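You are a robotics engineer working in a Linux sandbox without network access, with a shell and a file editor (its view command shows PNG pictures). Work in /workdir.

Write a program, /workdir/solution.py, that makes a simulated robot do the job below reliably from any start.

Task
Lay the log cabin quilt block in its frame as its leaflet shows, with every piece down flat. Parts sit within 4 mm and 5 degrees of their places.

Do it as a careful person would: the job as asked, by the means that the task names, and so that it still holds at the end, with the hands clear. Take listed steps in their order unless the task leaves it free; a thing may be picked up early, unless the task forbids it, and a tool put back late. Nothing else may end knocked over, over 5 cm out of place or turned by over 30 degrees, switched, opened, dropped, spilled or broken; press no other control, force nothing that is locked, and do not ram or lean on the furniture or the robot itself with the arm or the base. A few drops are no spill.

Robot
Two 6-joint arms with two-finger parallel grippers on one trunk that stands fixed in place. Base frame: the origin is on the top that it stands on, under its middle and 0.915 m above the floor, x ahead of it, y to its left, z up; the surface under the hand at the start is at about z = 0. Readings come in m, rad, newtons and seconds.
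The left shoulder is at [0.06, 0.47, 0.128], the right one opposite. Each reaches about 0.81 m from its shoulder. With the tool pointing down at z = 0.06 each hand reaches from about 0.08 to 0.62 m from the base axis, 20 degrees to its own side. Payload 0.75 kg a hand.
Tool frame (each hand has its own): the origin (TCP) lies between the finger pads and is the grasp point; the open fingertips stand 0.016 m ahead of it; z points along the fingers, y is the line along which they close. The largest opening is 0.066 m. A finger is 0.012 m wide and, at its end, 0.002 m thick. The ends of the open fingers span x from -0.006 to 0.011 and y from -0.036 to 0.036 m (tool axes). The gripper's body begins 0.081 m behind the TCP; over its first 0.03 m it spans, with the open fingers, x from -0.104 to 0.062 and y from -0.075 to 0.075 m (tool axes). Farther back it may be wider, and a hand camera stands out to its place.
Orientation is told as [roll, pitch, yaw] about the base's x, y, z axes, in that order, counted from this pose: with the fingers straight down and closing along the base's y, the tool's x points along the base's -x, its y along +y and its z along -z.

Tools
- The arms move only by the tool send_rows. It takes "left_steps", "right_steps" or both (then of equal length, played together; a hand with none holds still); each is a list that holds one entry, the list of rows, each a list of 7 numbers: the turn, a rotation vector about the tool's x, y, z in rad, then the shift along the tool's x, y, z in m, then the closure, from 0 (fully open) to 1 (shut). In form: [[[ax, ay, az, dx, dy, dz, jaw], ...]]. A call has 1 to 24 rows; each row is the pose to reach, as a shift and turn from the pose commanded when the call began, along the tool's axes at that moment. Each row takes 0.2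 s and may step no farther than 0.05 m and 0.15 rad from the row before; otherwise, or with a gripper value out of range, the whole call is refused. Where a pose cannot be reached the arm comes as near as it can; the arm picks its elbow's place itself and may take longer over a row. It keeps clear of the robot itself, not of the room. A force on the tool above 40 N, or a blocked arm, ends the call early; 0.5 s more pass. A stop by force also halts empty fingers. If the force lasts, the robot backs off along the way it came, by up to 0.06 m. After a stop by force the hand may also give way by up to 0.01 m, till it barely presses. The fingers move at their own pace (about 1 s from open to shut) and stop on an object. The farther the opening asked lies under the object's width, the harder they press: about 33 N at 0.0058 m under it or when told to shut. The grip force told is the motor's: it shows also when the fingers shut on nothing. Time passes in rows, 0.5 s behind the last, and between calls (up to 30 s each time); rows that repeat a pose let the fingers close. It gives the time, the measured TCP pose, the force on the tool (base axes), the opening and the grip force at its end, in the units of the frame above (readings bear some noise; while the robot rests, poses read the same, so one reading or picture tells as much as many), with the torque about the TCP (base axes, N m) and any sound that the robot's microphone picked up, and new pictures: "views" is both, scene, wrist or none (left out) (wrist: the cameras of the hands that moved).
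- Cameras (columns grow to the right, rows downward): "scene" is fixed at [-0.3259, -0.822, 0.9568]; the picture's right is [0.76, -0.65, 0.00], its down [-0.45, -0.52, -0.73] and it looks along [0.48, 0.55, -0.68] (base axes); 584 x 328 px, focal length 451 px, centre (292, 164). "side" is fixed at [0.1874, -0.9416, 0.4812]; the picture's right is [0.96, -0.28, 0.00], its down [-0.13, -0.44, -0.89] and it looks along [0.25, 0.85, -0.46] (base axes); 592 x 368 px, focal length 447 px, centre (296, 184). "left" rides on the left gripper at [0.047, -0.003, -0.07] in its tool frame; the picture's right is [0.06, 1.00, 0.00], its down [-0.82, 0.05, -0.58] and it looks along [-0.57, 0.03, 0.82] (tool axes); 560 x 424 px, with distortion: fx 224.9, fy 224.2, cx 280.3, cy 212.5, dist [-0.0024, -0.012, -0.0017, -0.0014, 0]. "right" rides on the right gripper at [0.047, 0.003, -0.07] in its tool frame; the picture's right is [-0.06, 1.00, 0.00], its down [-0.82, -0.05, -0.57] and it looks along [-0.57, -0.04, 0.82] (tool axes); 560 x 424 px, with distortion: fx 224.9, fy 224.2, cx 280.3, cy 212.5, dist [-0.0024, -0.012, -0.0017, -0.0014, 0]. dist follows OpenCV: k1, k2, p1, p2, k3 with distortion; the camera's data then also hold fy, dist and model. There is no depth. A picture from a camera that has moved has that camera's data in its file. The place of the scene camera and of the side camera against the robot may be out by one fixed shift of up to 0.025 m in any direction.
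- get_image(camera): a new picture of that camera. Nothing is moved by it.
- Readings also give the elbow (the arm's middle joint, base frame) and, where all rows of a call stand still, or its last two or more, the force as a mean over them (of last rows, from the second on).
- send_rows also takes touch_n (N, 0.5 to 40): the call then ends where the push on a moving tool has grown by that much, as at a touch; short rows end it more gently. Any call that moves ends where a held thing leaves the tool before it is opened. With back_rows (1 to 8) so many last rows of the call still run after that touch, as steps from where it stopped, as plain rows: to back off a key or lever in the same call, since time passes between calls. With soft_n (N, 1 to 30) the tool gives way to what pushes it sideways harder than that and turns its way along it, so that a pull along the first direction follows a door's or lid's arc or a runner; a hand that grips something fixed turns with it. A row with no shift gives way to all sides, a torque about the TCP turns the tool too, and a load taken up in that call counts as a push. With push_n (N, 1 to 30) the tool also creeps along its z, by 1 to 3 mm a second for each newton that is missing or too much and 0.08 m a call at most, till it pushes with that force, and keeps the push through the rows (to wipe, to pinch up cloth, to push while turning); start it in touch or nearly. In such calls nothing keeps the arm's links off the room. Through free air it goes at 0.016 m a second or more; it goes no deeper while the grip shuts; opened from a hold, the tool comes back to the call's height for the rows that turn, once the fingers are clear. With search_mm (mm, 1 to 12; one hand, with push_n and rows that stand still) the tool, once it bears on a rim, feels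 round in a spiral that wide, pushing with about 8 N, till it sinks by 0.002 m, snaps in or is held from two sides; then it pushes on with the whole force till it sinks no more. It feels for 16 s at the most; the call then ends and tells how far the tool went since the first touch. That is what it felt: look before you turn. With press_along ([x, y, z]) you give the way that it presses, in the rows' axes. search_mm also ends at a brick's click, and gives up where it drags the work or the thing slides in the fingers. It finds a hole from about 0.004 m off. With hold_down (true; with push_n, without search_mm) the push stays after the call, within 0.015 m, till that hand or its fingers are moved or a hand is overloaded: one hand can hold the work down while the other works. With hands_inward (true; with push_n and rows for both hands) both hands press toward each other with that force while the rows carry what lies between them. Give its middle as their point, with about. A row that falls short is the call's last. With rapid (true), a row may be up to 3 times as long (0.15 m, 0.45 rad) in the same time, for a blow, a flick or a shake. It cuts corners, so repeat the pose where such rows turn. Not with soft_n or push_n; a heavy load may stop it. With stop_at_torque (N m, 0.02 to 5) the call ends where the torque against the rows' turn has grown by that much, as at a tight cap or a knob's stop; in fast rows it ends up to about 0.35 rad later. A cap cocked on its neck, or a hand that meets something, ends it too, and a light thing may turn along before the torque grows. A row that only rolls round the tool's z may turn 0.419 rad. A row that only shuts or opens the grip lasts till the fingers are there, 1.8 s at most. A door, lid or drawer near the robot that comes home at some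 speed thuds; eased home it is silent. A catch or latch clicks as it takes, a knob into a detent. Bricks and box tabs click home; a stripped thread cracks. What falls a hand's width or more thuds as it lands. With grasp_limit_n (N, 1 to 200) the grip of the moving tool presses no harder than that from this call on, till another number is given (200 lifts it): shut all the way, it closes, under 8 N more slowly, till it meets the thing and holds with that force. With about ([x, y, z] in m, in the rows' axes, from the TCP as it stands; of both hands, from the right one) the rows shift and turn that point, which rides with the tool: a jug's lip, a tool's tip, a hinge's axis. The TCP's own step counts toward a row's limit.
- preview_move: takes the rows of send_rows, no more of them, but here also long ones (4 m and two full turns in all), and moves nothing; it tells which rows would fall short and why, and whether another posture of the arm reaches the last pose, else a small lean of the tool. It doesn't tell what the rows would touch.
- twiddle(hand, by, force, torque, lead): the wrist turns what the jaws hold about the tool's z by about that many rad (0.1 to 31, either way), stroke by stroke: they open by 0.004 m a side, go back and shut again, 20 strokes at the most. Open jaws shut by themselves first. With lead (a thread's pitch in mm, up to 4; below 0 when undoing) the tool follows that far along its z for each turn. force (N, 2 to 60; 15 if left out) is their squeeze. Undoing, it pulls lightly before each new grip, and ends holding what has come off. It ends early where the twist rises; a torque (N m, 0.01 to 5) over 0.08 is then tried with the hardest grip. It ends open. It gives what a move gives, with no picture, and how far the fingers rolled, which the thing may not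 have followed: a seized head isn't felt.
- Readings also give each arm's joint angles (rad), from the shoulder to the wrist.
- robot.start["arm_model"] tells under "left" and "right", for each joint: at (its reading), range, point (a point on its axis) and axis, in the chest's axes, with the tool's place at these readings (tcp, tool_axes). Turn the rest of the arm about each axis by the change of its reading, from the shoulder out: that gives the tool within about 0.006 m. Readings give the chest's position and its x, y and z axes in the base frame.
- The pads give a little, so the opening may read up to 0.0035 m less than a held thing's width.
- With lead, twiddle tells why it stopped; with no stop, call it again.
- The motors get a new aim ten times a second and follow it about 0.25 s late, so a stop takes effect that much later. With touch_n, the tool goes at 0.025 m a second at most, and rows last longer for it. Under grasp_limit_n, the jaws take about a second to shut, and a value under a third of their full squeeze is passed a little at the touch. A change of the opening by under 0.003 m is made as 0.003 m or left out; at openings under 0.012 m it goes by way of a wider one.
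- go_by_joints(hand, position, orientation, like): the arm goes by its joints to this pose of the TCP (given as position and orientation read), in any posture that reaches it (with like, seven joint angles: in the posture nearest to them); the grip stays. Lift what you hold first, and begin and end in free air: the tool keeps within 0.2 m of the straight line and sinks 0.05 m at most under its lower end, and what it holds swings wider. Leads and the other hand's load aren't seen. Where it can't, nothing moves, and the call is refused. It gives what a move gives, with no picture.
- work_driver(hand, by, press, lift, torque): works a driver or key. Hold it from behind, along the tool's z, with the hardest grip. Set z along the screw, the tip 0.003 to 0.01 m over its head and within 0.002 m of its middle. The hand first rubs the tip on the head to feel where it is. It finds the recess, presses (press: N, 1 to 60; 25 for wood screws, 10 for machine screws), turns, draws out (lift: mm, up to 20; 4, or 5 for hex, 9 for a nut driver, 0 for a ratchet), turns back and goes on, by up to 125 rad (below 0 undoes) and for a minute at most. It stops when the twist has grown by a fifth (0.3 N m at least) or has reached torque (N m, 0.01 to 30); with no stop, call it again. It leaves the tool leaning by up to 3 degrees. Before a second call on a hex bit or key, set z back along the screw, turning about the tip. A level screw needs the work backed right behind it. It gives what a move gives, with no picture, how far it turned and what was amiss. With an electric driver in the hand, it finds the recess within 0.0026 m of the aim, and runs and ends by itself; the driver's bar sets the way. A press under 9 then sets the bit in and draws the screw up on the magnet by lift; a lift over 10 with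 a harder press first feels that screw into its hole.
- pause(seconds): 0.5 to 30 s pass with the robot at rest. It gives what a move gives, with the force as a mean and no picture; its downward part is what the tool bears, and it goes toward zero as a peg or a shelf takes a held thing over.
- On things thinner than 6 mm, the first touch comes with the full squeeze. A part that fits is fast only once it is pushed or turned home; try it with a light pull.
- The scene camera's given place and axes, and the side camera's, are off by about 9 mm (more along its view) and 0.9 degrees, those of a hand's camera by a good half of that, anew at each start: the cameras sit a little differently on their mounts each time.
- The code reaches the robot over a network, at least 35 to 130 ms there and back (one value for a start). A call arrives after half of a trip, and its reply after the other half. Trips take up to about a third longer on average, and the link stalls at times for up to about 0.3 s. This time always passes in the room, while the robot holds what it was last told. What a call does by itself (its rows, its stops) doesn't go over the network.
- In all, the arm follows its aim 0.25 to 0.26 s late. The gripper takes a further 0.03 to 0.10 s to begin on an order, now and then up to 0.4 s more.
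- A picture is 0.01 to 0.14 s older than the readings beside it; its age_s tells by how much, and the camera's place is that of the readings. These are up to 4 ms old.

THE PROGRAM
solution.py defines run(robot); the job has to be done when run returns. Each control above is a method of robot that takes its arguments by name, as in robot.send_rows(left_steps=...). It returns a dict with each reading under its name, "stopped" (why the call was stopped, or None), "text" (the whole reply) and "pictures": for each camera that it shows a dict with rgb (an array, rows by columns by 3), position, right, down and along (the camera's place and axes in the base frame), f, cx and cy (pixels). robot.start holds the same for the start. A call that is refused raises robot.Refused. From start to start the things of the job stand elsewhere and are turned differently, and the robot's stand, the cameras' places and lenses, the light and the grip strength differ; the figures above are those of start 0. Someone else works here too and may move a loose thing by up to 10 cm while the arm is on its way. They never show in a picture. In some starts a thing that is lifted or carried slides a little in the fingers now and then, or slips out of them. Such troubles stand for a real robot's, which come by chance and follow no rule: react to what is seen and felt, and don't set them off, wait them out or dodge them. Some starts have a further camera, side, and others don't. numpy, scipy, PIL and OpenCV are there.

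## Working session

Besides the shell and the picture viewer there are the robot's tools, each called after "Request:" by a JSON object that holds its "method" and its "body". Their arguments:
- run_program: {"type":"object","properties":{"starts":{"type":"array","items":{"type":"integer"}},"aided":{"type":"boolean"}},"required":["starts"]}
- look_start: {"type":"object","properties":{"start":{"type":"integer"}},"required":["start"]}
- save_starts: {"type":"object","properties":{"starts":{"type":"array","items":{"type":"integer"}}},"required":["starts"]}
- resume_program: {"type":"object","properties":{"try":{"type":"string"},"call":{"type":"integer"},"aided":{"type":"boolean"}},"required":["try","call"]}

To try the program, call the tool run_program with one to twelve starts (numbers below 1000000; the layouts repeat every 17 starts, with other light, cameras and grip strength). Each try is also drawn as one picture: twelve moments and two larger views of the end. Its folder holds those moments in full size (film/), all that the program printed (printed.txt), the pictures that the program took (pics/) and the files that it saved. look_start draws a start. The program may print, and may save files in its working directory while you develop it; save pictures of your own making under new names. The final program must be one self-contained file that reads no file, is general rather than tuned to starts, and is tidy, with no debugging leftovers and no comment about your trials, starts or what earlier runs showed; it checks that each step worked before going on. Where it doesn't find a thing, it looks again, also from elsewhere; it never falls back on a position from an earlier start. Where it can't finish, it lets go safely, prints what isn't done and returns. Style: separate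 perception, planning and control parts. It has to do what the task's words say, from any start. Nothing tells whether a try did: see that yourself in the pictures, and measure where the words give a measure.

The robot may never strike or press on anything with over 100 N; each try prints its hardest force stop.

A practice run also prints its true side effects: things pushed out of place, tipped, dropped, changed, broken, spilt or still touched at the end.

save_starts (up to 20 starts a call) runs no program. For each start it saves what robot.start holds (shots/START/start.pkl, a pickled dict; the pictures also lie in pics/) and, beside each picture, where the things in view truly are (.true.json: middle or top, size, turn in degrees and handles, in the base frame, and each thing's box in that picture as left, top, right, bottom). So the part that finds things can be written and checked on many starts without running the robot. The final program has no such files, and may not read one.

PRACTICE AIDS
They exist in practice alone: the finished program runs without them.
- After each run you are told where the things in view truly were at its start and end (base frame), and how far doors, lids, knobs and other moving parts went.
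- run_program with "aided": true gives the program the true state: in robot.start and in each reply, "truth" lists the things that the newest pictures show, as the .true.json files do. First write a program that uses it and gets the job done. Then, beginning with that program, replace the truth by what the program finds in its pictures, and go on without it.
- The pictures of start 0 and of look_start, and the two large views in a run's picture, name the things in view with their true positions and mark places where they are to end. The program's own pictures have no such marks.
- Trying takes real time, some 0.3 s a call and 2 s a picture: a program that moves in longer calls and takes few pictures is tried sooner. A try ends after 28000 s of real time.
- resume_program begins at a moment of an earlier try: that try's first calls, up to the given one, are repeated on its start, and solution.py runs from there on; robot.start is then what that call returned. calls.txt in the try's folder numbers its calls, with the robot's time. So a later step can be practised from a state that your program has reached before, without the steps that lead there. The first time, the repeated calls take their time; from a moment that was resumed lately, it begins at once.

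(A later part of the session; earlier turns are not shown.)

View /workdir/v/scene0.png

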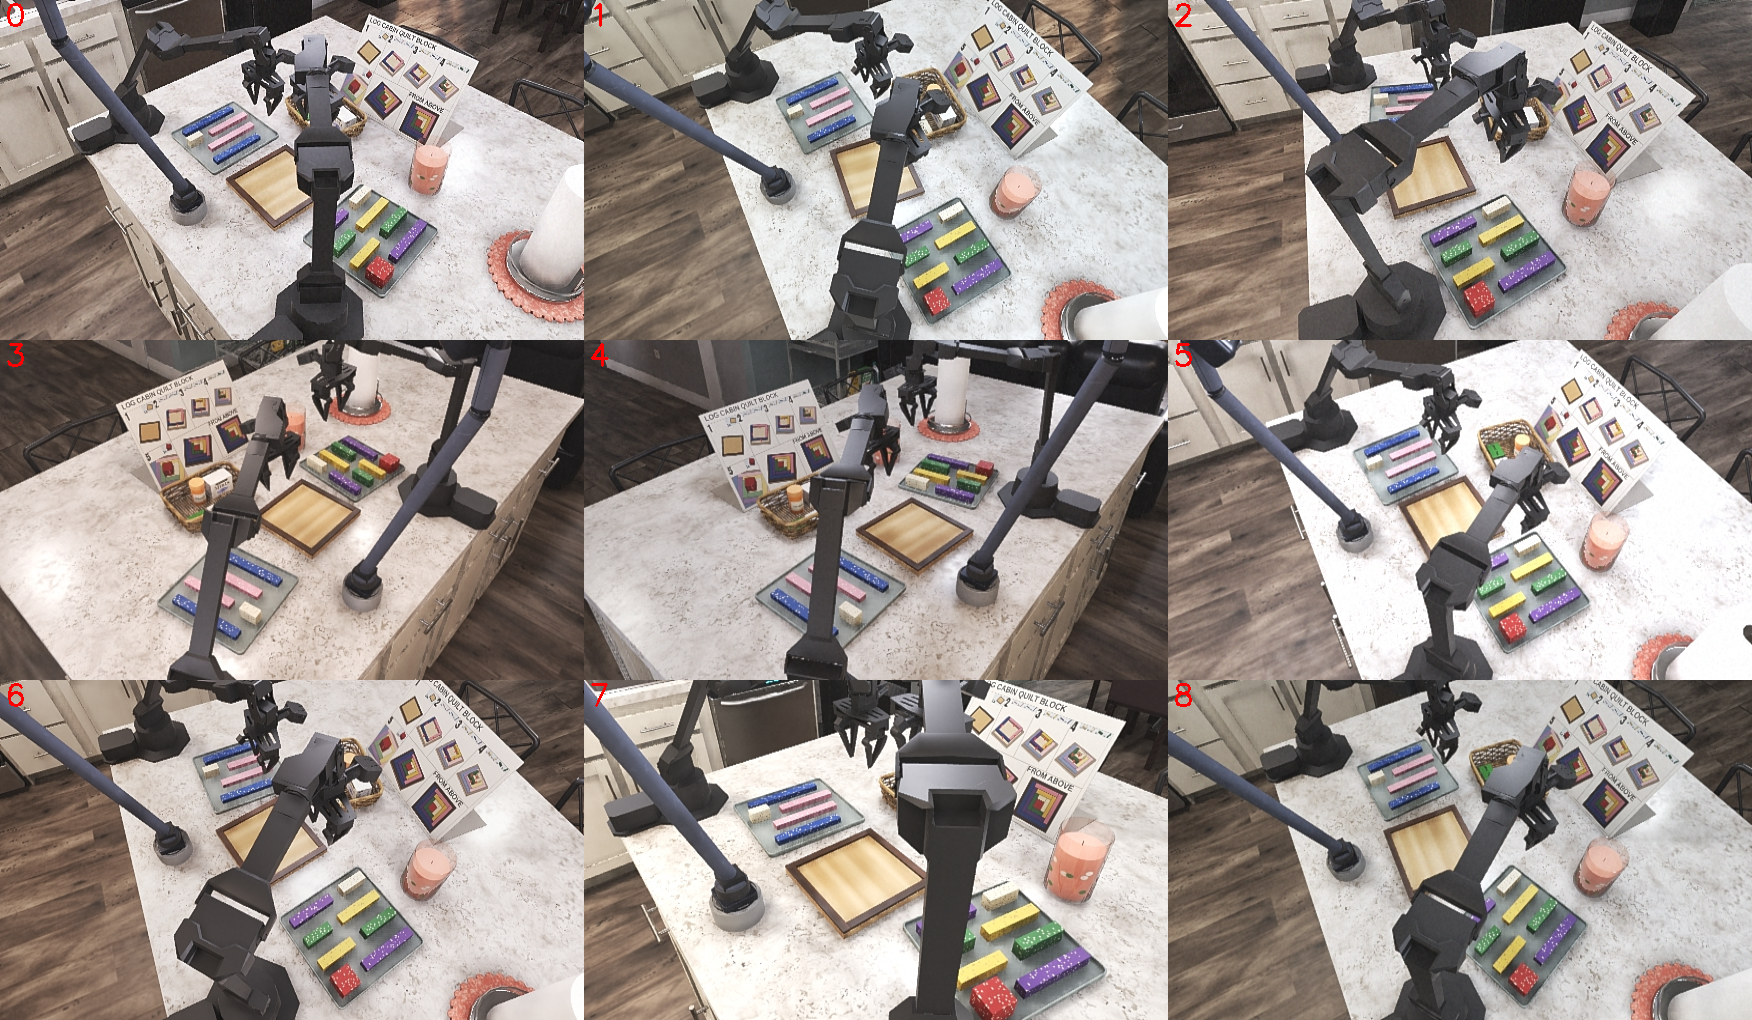

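View /workdir/v/side0.png

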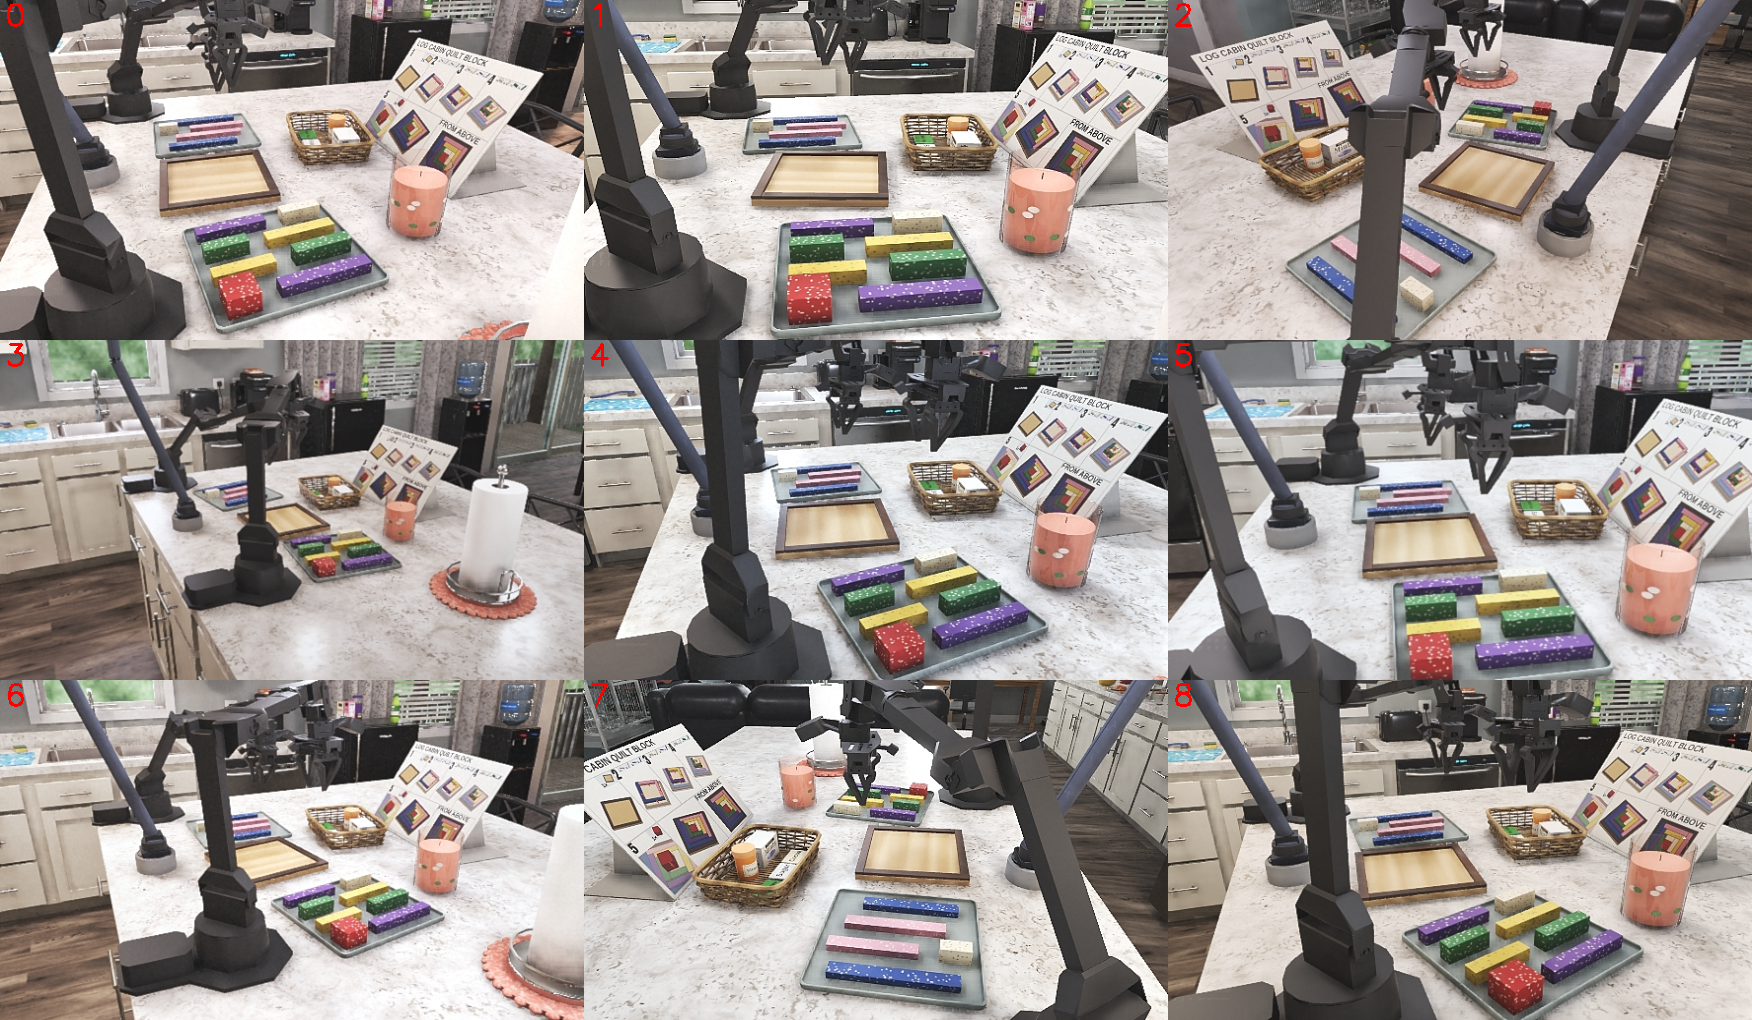

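Request:
{"method": "look_start", "body": {"start": 2}}

```text
t: 0.0
left_position: [0.2902, -0.0051, 0.2155]
left_orientation: [0.014, 0.005, -0.002]
left_force: [-1.1, 1.2, -0.9]
left_wrist_torque: [-0.03, -0.02, -0.02]
left_opening: 0.0659
left_finger_force: 0.0
left_joint angles: [1.119, 0.785, 0.0, 0.384, 0.0, 1.986, 1.117]
left_elbow: [0.1712, 0.2411, 0.2981]
right_position: [0.3476, -0.3174, 0.2548]
right_orientation: [-0.005, 0.009, 0.002]
right_force: [0.2, 0.6, 0.2]
right_wrist_torque: [-0.02, 0.01, -0.01]
right_opening: 0.0659
right_finger_force: 0.0
right_joint angles: [0.489, -0.103, 0.0, 1.6, 0.0, 1.655, 0.487]
right_elbow: [0.0849, -0.457, 0.433]
chest position: [-0.0001, 0.0001, 0.1281]
chest axes: [[1.0, -0.0002, 0.0], [0.0002, 1.0, 0.0], [0.0, 0.0, 1.0]]
pictures: runs/002_start2/pics/000_scene.png, runs/002_start2/pics/000_right.png, runs/002_start2/pics/000_left.png, runs/002_start2/pics/000_side.png
```

```bash
cd /workdir; python3 -c "
import cv2,numpy as np,pickle
ims=[]
for i in [0,1,2,3,9,10,12,14,16]:
    p=pickle.load(open(f'shots/{i}/start.pkl','rb'))['pictures']
    im=cv2.resize(p['right']['rgb'][::-1,::-1,::-1],(560,424)).copy(); cv2.putText(im,str(i),(5,25),0,1,(0,0,255),2); ims.append(im)
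cv2.imwrite(f'v/r.png',np.vstack([np.hstack(ims[r*3:r*3+3]) for r in range(3)]))
"
```

```text
(no output)
```

View /workdir/v/r.png

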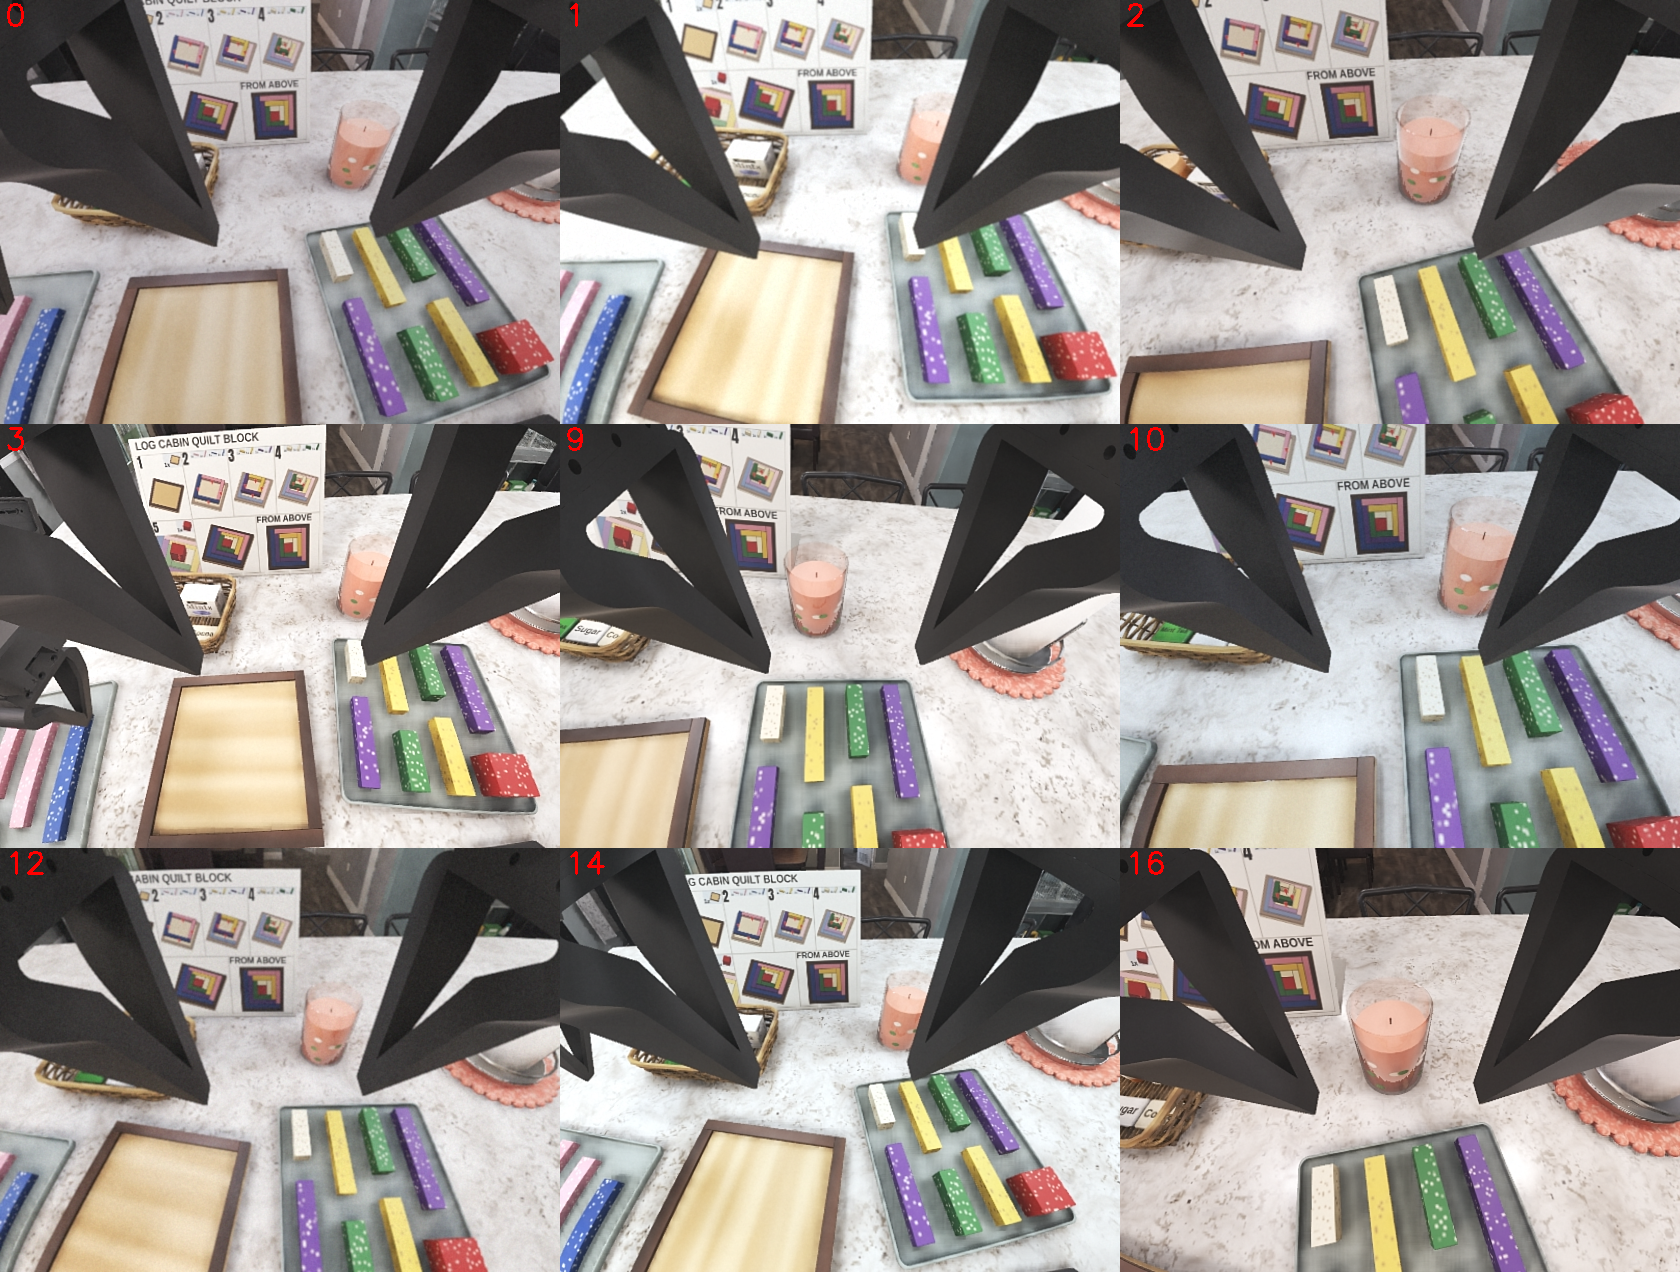

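View /workdir/runs/002_start2/pics/000_scene.png

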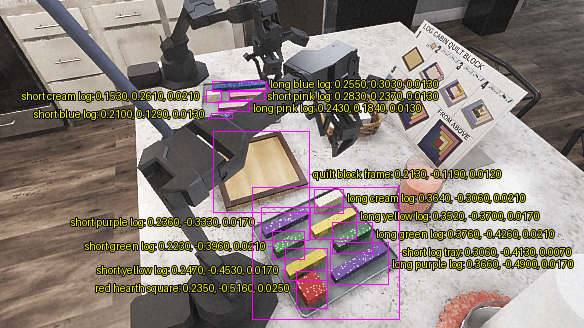

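```bash
cd /workdir; mkdir -p dev; cat > dev/basic.py <<'EOF'
import numpy as np, cv2, pickle
from scipy.spatial.transform import Rotation as Rot
R0=np.diag([-1.,1,-1])
def rot_of(o): return Rot.from_euler('xyz',o).as_matrix()@R0
def down(yaw,pitch=0,roll=0): return rot_of([roll,pitch,yaw])
class Arm:
    def __init__(s,robot,name):
        s.robot=robot;s.name=name;s.last=robot.start
        s.p=np.array(robot.start[name+'_position']);s.R=rot_of(robot.start[name+'_orientation']);s.jaw=0.
    def meas(s,r=None):
        r=r or s.last
        return np.array(r[s.name+'_position']),rot_of(r[s.name+'_orientation'])
    def go(s,p=None,R=None,jaw=None,step=.03,astep=.12,hold=0,views='none',**kw):
        p=s.p if p is None else np.array(p,float);R=s.R if R is None else R
        jaw=s.jaw if jaw is None else jaw
        d=s.R.T@(p-s.p);w=Rot.from_matrix(s.R.T@R).as_rotvec()
        n=int(max(1,np.ceil(np.linalg.norm(d)/step),np.ceil(np.linalg.norm(w)/astep)))
        if n+hold>24:
            s.go(s.p+(p-s.p)/2,s.R@Rot.from_rotvec(w/2).as_matrix(),jaw,step,astep,**kw)
            return s.go(p,R,jaw,step,astep,hold,views,**kw)
        rows=[[*map(float,w*min(k,n)/n),*map(float,d*min(k,n)/n),jaw] for k in range(1,n+1+hold)]
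        r=s.robot.send_rows(**{s.name+'_steps':[rows]},views=views,**kw)
        s.p,s.R,s.jaw,s.last=p,R,jaw,r
        mp,mR=s.meas()
        print(s.name,'t',r['t'],'cmd',p.round(4),'err mm',((mp-p)*1e3).round(1),'deg',np.degrees(Rot.from_matrix(mR@R.T).as_rotvec()).round(2),'F',r[s.name+'_force'],'op',r[s.name+'_opening'],r['stopped'])
        return r
EOF
cat dev/basic.py > solution.py; cat >> solution.py <<'EOF'
def run(robot):
    print(robot.start.keys())
    L=Arm(robot,'left');R=Arm(robot,'right')
    out=[robot.start]
    out.append(L.go([.25,.22,.25],down(0),views='both'))
    out.append(R.go([.40,-.14,.28],down(0,-.5),views='wrist'))
    out.append(R.go([.52,-.14,.24],down(0,-.5),views='wrist'))
    out.append(R.go([.52,-.06,.24],down(0,-.7),views='wrist'))
    out.append(R.go([.52,-.2,.24],down(0,-.7),views='wrist'))
    out.append(R.go([.52,-.14,.28],down(0,-.9),views='wrist'))
    out.append(R.go([.2,-.1,.2],down(0,0),views='both'))
    print(out[-1]['text'])
    print(out[-1].get('truth'))
    pickle.dump(out,open('out.pkl','wb'))
EOF
```

```text
(no output)
```

Request:
{"method": "run_program", "body": {"starts": [3], "aided": true}}

```text
start 3: the program ran to its end; ended at 13 s after 7 calls; force stops 0; side effects: none; picture: runs/003_start3/film.png
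truly, at the start (base frame, m): quilt block frame middle [0.291, -0.122, 0.012], turned -89.0 degrees; long blue log middle [0.243, 0.31, 0.013], turned 10.0 degrees; short blue log middle [0.262, 0.131, 0.013], turned 10.0 degrees; long pink log middle [0.274, 0.194, 0.013], turned 10.0 degrees; short pink log middle [0.293, 0.258, 0.013], turned 10.0 degrees; long purple log middle [0.371, -0.507, 0.017], turned -6.0 degrees; short purple log middle [0.295, -0.318, 0.017], turned -6.0 degrees; long yellow log middle [0.394, -0.389, 0.017], turned -6.0 degrees; short yellow log middle [0.269, -0.436, 0.017], turned -6.0 degrees; long green log middle [0.401, -0.45, 0.021], turned -6.0 degrees; short green log middle [0.264, -0.375, 0.021], turned -6.0 degrees; long cream log middle [0.425, -0.332, 0.021], turned -6.0 degrees; short cream log middle [0.163, 0.235, 0.021], turned 10.0 degrees; red hearth square middle [0.239, -0.493, 0.025], turned -6.0 degrees; cocoa packet middle [0.511, -0.034, 0.01], turned -98.0 degrees; long log tray middle [0.259, 0.218, 0.007], turned -80.0 degrees
truly, at the end (base frame, m): quilt block frame middle [0.291, -0.122, 0.012], turned -89.0 degrees; long blue log middle [0.243, 0.31, 0.013], turned 10.0 degrees; short blue log middle [0.262, 0.131, 0.013], turned 10.0 degrees; long pink log middle [0.274, 0.194, 0.013], turned 10.0 degrees; short pink log middle [0.293, 0.258, 0.013], turned 10.0 degrees; long purple log middle [0.371, -0.507, 0.017], turned -6.0 degrees; short purple log middle [0.295, -0.318, 0.017], turned -6.0 degrees; long yellow log middle [0.394, -0.389, 0.017], turned -6.0 degrees; short yellow log middle [0.269, -0.436, 0.017], turned -6.0 degrees; long green log middle [0.401, -0.45, 0.021], turned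 -6.0 degrees; short green log middle [0.264, -0.375, 0.021], turned -6.0 degrees; long cream log middle [0.425, -0.332, 0.021], turned -6.0 degrees; short cream log middle [0.163, 0.235, 0.021], turned 10.0 degrees; red hearth square middle [0.239, -0.493, 0.025], turned -6.0 degrees; long log tray middle [0.259, 0.218, 0.007], turned -80.0 degrees; cocoa packet middle [0.511, -0.034, 0.01], turned -98.0 degrees
 joints allow a turn about the tool's z of: [1.745, -4.189]
chest position: [0.0001, -0.0001, 0.128]
chest axes: [[1.0, 0.0, 0.0], [0.0, 1.0, 0.0], [0.0, 0.0, 1.0]]
[{'name': 'quilt block frame', 'centre': [0.291, -0.122, 0.012], 'size': [0.236, 0.236, 0.023], 'yaw': -89.0, 'tilt': 0, 'foot_top_z': [0.0, 0.023]}, {'name': 'long blue log', 'centre': [0.243, 0.31, 0.013], 'size': [0.2, 0.024, 0.015], 'yaw': 10.0, 'tilt': 0, 'foot_top_z': [0.005, 0.02]}, {'name': 'short blue log', 'centre': [0.262, 0.131, 0.013], 'size': [0.174, 0.024, 0.015], 'yaw': 10.0, 'tilt': 0, 'foot_top_z': [0.005, 0.02]}, {'name': 'long pink log', 'centre': [0.274, 0.194, 0.013], 'size': [0.174, 0.024, 0.015], 'yaw': 10.0, 'tilt': 0, 'foot_top_z': [0.005, 0.02]}, {'name': 'short pink log', 'centre': [0.293, 0.258, 0.013], 'size': [0.15, 0.024, 0.015], 'yaw': 10.0, 'tilt': 0, 'foot_top_z': [0.005, 0.02]}, {'name': 'long purple log', 'centre': [0.371, -0.507, 0.017], 'size': [0.15, 0.024, 0.023], 'yaw': -6.0, 'tilt': 0, 'foot_top_z': [0.005, 0.028]}, {'name': 'short purple log', 'centre': [0.295, -0.318, 0.017], 'size': [0.124, 0.024, 0.023], 'yaw': -6.0, 'tilt': 0, 'foot_top_z': [0.005, 0.028]}, {'name': 'long yellow log', 'centre': [0.394, -0.389, 0.017], 'size': [0.124, 0.024, 0.023], 'yaw': -6.0, 'tilt': 0, 'foot_top_z': [0.005, 0.028]}, {'name': 'short yellow log', 'centre': [0.269, -0.436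, 0.017], 'size': [0.1, 0.024, 0.023], 'yaw': -6.0, 'tilt': 0, 'foot_top_z': [0.005, 0.028]}, {'name': 'long green log', 'centre': [0.401, -0.45, 0.021], 'size': [0.1, 0.024, 0.031], 'yaw': -6.0, 'tilt': 0, 'foot_top_z': [0.005, 0.036]}, {'name': 'short green log', 'centre': [0.264, -0.375, 0.021], 'size': [0.074, 0.024, 0.031], 'yaw': -6.0, 'tilt': 0, 'foot_top_z': [0.005, 0.036]}, {'name': 'long cream log', 'centre': [0.425, -0.332, 0.021], 'size': [0.074, 0.024, 0.031], 'yaw': -6.0, 'tilt': 0, 'foot_top_z': [0.005, 0.036]}, {'name': 'short cream log', 'centre': [0.163, 0.235, 0.021], 'size': [0.05, 0.024, 0.031], 'yaw': 10.0, 'tilt': 0, 'foot_top_z': [0.005, 0.036]}, {'name': 'red hearth square', 'centre': [0.239, -0.493, 0.025], 'size': [0.05, 0.05, 0.039], 'yaw': -6.0, 'tilt': 0, 'foot_top_z': [0.005, 0.044]}, {'name': 'long log tray', 'centre': [0.259, 0.218, 0.007], 'size': [0.26, 0.27, 0.014], 'yaw': -80.0, 'tilt': 0, 'foot_top_z': [0.0, 0.014]}, {'name': 'cocoa packet', 'centre': [0.511, -0.034, 0.01], 'size': [0.062, 0.045, 0.009], 'yaw': -98.0, 'tilt': 0, 'foot_top_z': [0.005, 0.014]}]
```

```bash
cd /workdir; ls -R runs/003_start3; head -60 runs/003_start3/printed.txt | cut -c1-250; cat runs/003_start3/calls.txt
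```

```text
runs/003_start3:
calls.txt
film
film.png
out.pkl
pics
printed.txt
solution.py

runs/003_start3/film:
00_0s.png
01_0s.png
02_2s.png
03_2s.png
04_2s.png
05_8s.png
06_8s.png
07_13s.png
08_13s.png
09_13s.png
10_13s.png
11_13s.png

runs/003_start3/pics:
000_left.json
000_left.png
000_right.json
000_right.png
000_scene.json
000_scene.png
000_side.json
000_side.png
001_left.json
001_left.png
001_scene.json
001_scene.png
002_right.json
002_right.png
003_right.json
003_right.png
004_right.json
004_right.png
005_right.json
005_right.png
007_right.json
007_right.png
008_right.json
008_right.png
008_scene.json
008_scene.png
dict_keys(['stopped', 'text', 't', 'left_position', 'left_orientation', 'left_force', 'left_wrist_torque', 'left_opening', 'left_finger_force', 'left_joint angles', 'left_elbow', 'right_position', 'right_orientation', 'right_force', 'right_wrist_torq
left t 2.2 cmd [0.25 0.22 0.25] err mm [ 1.4 -2.1 -2.1] deg [-0.11  0.29 -0.11] F [2.4, -4.9, 1.6] op 0.0659 None
right t 3.8 cmd [ 0.4  -0.14  0.28] err mm [-2.7 -2.6  2.9] deg [ 0.15  0.57 -0.03] F [-0.8, -2.5, -0.9] op 0.0659 None
right t 5.4 cmd [ 0.52 -0.14  0.24] err mm [-4.1 -1.3 -0.6] deg [0.   0.57 0.  ] F [-7.6, -6.7, -4.0] op 0.0659 None
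right t 6.6 cmd [ 0.52 -0.06  0.24] err mm [-0.4 -1.8  0. ] deg [-0.    0.52  0.29] F [-7.9, -10.6, -4.7] op 0.0659 None
right t 8.2 cmd [ 0.52 -0.2   0.24] err mm [  1.7   4.  -13.2] deg [-0.71  1.31 -0.07] F [6.5, 5.8, 1.7] op 0.0659 None
right t 9.5 cmd [ 0.52 -0.14  0.28] err mm [-1.  -2.1  0.1] deg [ 0.18  0.57 -0.06] F [-5.3, -5.5, -3.5] op 0.0659 None
right t 12.6 cmd [ 0.2 -0.1  0.2] err mm [ 3.8  2.8 -7.1] deg [-0.92 -0.29 -0.17] F [3.2, 7.9, 1.0] op 0.0659 None
t: 12.6
left_position: [0.2505, 0.2203, 0.2478]
left_orientation: [0.0, 0.005, 0.0]
left_force: [1.3, -2.7, 0.6]
left_wrist_torque: [-0.02, -0.05, 0.01]
left_opening: 0.0659
left_finger_force: 0.0
left_joint angles: [0.916, -0.147, 0.0, 1.67, 0.005, 1.621, 0.916]
left_elbow: [0.069, 0.4582, 0.434]
right_position: [0.2038, -0.0972, 0.1929]
right_orientation: [-0.016, -0.005, -0.003]
right_force: [3.2, 7.9, 1.0]
right_wrist_torque: [0.12, -0.13, 0.04]
right_opening: 0.0659
right_finger_force: 0.1
right_joint angles: [1.208, 0.148, 0.0, 1.501, -0.009, 1.506, 1.211]
right_elbow: [0.097, -0.3741, 0.4161]
right joints allow a turn about the tool's z of: [1.745, -4.189]
chest position: [0.0001, -0.0001, 0.128]
chest axes: [[1.0, 0.0, 0.0], [0.0, 1.0, 0.0], [0.0, 0.0, 1.0]]
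[{'name': 'quilt block frame', 'centre': [0.291, -0.122, 0.012], 'size': [0.236, 0.236, 0.023], 'yaw': -89.0, 'tilt': 0, 'foot_top_z': [0.0, 0.023]}, {'name': 'long blue log', 'centre': [0.243, 0.31, 0.013], 'size': [0.2, 0.024, 0.015], 'yaw': 10.0, 
1 2.2 s send_rows
2 3.8 s send_rows
3 5.4 s send_rows
4 6.6 s send_rows
5 8.2 s send_rows
6 9.5 s send_rows
7 12.6 s send_rows
```

```bash
cd /workdir; python3 -c "
import cv2,numpy as np,pickle
o=pickle.load(open('runs/003_start3/out.pkl','rb'))
ims=[r['pictures']['right']['rgb'][::-1,::-1,::-1] for r in o[2:8]]
cv2.imwrite(f'v/r.png',np.vstack([np.hstack(ims[r*3:r*3+3]) for r in range(2)]))
"
```

```text
(no output)
```

View /workdir/v/r.png

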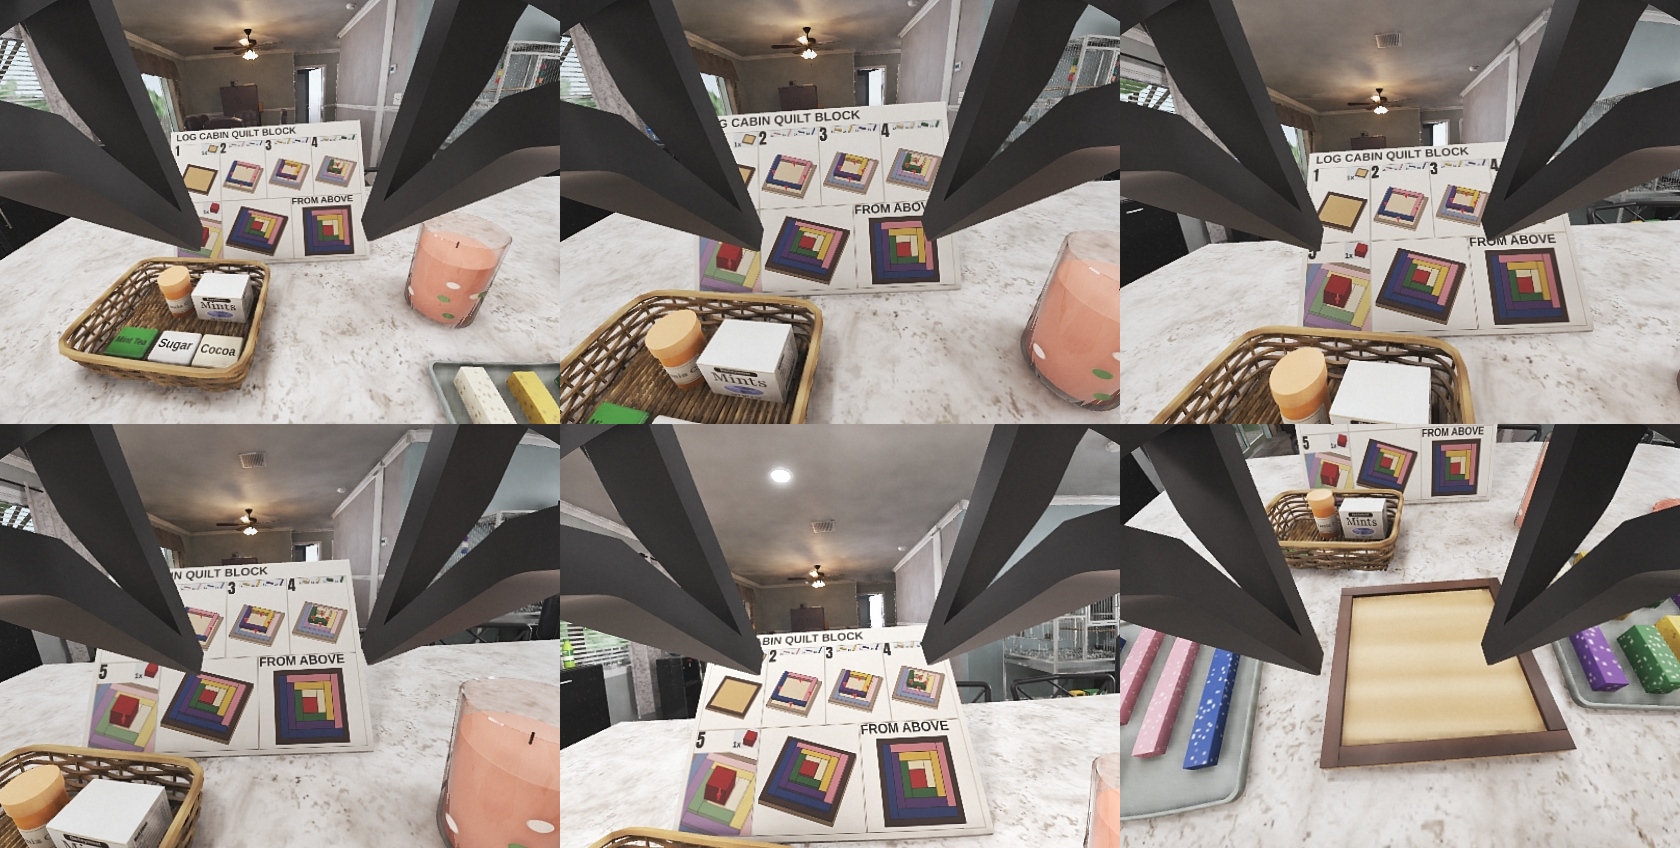

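```bash
cd /workdir; python3 -c "
import cv2,numpy as np,pickle
o=pickle.load(open('runs/003_start3/out.pkl','rb'))
def ray(p,u,v):
    u=559-u;v=423-v
    return p['position'],p['along']+p['right']*(u-p['cx'])/p['f']+p['down']*(v-p['cy'])/p['fy']
def tri(l):
    A=0;b=0
    for c,d in l:
        d=d/np.linalg.norm(d);M=np.eye(3)-np.outer(d,d);A=A+M;b=b+M@c
    return np.linalg.solve(A,b)
P=[r['pictures']['right'] for r in o[2:8]]
print(tri([ray(P[0],368,260),ray(P[1],961-560,291),ray(P[2],1592-1120,331),ray(P[3],374,751-424)]))
print(tri([ray(P[0],360,121),ray(P[1],947-560,102),ray(P[3],349,560-424)]))
print(tri([ray(P[0],171,132),ray(P[2],1310-1120,152)]))
"
```

```text
[ 0.68686019 -0.3337716   0.00773798]
[ 0.85339424 -0.34423756  0.26710067]
[0.85994479 0.0767741  0.26320734]
```

```bash
cd /workdir; cat dev/basic.py > solution.py; cat >> solution.py <<'EOF'
def run(robot):
    L=Arm(robot,'left');R=Arm(robot,'right')
    out=[robot.start]
    out.append(L.go([.25,.22,.25],down(0)))
    R.go([.52,-.2,.26],down(0,-.5))
    out.append(R.go([.72,-.29,.25],down(0,-.7),views='wrist'))
    out.append(R.go([.72,-.18,.25],down(0,-.7),views='wrist'))
    out.append(R.go([.70,-.08,.25],down(0,-.7),views='wrist'))
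    R.go([.65,-.14,.2],down(0,-.4))
    out.append(R.go([.68,-.14,.14],down(0,-.4),views='wrist'))
    out.append(R.go([.68,-.26,.135],down(0,-.3),views='wrist'))
    out.append(R.go([.68,-.25,.15],down(0,-.6),views='wrist'))
    R.go([.6,-.2,.28],down(0,-.4))
    pickle.dump(out,open('out.pkl','wb'))
EOF
```

```text
(no output)
```

Request:
{"method": "run_program", "body": {"starts": [3]}}

```text
start 3: the program ran to its end; ended at 15 s after 10 calls; force stops 0; side effects: none; picture: runs/004_start3/film.png
truly, at the start (base frame, m): quilt block frame middle [0.291, -0.122, 0.012], turned -89.0 degrees; long blue log middle [0.243, 0.31, 0.013], turned 10.0 degrees; short blue log middle [0.262, 0.131, 0.013], turned 10.0 degrees; long pink log middle [0.274, 0.194, 0.013], turned 10.0 degrees; short pink log middle [0.293, 0.258, 0.013], turned 10.0 degrees; long purple log middle [0.371, -0.507, 0.017], turned -6.0 degrees; short purple log middle [0.295, -0.318, 0.017], turned -6.0 degrees; long yellow log middle [0.394, -0.389, 0.017], turned -6.0 degrees; short yellow log middle [0.269, -0.436, 0.017], turned -6.0 degrees; long green log middle [0.401, -0.45, 0.021], turned -6.0 degrees; short green log middle [0.264, -0.375, 0.021], turned -6.0 degrees; long cream log middle [0.425, -0.332, 0.021], turned -6.0 degrees; short cream log middle [0.163, 0.235, 0.021], turned 10.0 degrees; red hearth square middle [0.239, -0.493, 0.025], turned -6.0 degrees; cocoa packet middle [0.511, -0.034, 0.01], turned -98.0 degrees; long log tray middle [0.259, 0.218, 0.007], turned -80.0 degrees
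truly, at the end (base frame, m): quilt block frame middle [0.291, -0.122, 0.012], turned -89.0 degrees; long blue log middle [0.243, 0.31, 0.013], turned 10.0 degrees; short blue log middle [0.262, 0.131, 0.013], turned 10.0 degrees; long pink log middle [0.274, 0.194, 0.013], turned 10.0 degrees; short pink log middle [0.293, 0.258, 0.013], turned 10.0 degrees; long purple log middle [0.371, -0.507, 0.017], turned -6.0 degrees; short purple log middle [0.295, -0.318, 0.017], turned -6.0 degrees; long yellow log middle [0.394, -0.389, 0.017], turned -6.0 degrees; short yellow log middle [0.269, -0.436, 0.017], turned -6.0 degrees; long green log middle [0.401, -0.45, 0.021], turned -6.0 degrees; short green log middle [0.264, -0.375, 0.021], turned -6.0 degrees; long cream log middle [0.425, -0.332, 0.021], turned -6.0 degrees; short cream log middle [0.163, 0.235, 0.021], turned 10.0 degrees; red hearth square middle [0.239, -0.493, 0.025], turned -6.0 degrees; jar candle middle [0.58, -0.377, 0.073], turned -90.0 degrees; long log tray middle [0.259, 0.218, 0.007], turned -80.0 degrees
left t 2.2 cmd [0.25 0.22 0.25] err mm [ 1.5 -2.4 -2.2] deg [0.   0.29 0.  ] F [2.4, -4.9, 1.6] op 0.0659 None
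right t 4.6 cmd [ 0.52 -0.2   0.26] err mm [-4.7 -0.8  0. ] deg [ 0.2   0.86 -0.01] F [-7.4, -4.1, -3.0] op 0.0659 None
right t 6.6 cmd [ 0.72 -0.29  0.25] err mm [-40.   17.1  -6.3] deg [ 0.01  3.61 -0.29] F [-4.1, -0.4, -0.5] op 0.0659 None
right t 7.4 cmd [ 0.72 -0.18  0.25] err mm [-38.7 -92.6   2.4] deg [ 0.46  2.17 -0.33] F [-3.9, -0.5, -0.2] op 0.0659 None
right t 8.2 cmd [ 0.7  -0.08  0.25] err mm [ -21.3 -183.2   -9.2] deg [0.09 3.5  0.07] F [0.4, -0.6, -0.7] op 0.0659 None
right t 9.6 cmd [ 0.65 -0.14  0.2 ] err mm [ -19.3 -177.9  -18.1] deg [-0.01  3.61  0.17] F [12.7, 3.9, 1.9] op 0.0659 None
right t 10.8 cmd [ 0.68 -0.14  0.14] err mm [ -27.2 -179.6    4.3] deg [0.59 1.95 0.12] F [1.7, -0.2, 2.9] op 0.0659 None
right t 12.4 cmd [ 0.68  -0.26   0.135] err mm [ -28.  -178.5   -6. ] deg [ 0.78  2.58 -0.18] F [-10.5, -0.1, -2.6] op 0.0659 None
right t 13.6 cmd [ 0.68 -0.25  0.15] err mm [ -25.3 -182.1  -20.9] deg [ 0.75  4.69 -0.12] F [10.9, 0.2, 0.4] op 0.0659 None
right t 15.4 cmd [ 0.6  -0.2   0.28] err mm [ -16.6 -183.1  -18.5] deg [ 0.28  4.24 -0.18] F [-0.6, 0.2, -4.0] op 0.0659 None
```

```bash
cd /workdir; python3 -c "
import cv2,numpy as np,pickle,glob
o=pickle.load(open(sorted(glob.glob('runs/*/out.pkl'))[-1],'rb'))
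ims=[r['pictures']['right']['rgb'][::-1,::-1,::-1] for r in o[2:8]]
cv2.imwrite(f'v/r.png',np.vstack([np.hstack(ims[r*3:r*3+3]) for r in range(2)]))
"
```

```text
(no output)
```

View /workdir/v/r.png

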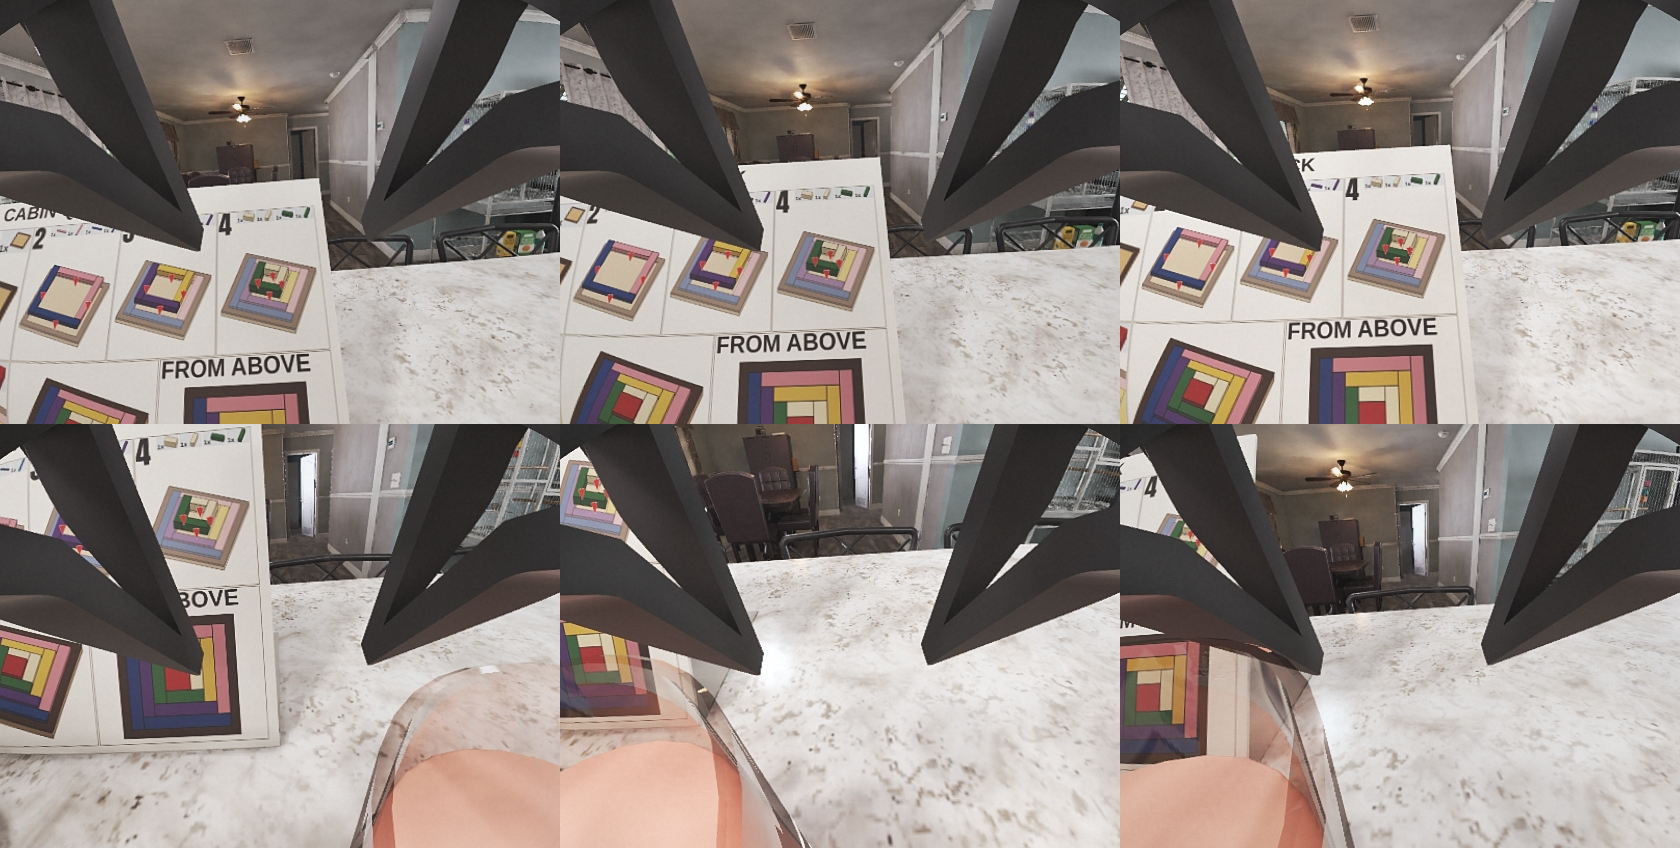

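```bash
cd /workdir; cat dev/basic.py > solution.py; cat >> solution.py <<'EOF'
def run(robot):
    L=Arm(robot,'left');R=Arm(robot,'right')
    out=[robot.start]
    out.append(L.go([.25,.22,.25],down(0)))
    R.go([.52,-.2,.26],down(0,-.5))
    out.append(R.go([.655,-.16,.25],down(0,-.6),views='wrist'))
    out.append(R.go([.655,-.16,.2],down(0,-.6),views='wrist'))
    out.append(R.go([.655,-.2,.14],down(0,-.3),views='wrist'))
    out.append(R.go([.66,-.25,.13],down(0,-.45),views='wrist'))
    R.go([.55,-.2,.26],down(0,-.5))
    out.append(R.go([.62,-.05,.25],down(0,-.7),views='wrist'))
    out.append(R.go([.72,-.05,.25],down(0,-.7),views='wrist'))
    print(out[-1]['text']); print({k:v for k,v in out[-1].items() if k not in('pictures','text')})
    r=robot.preview_move(right_steps=[[[0,0,0,0,0,0.2,0],[0,0,0,0,0,-0.1,0]]]);print(r)
    pickle.dump(out,open('out.pkl','wb'))
EOF
```

```text
(no output)
```

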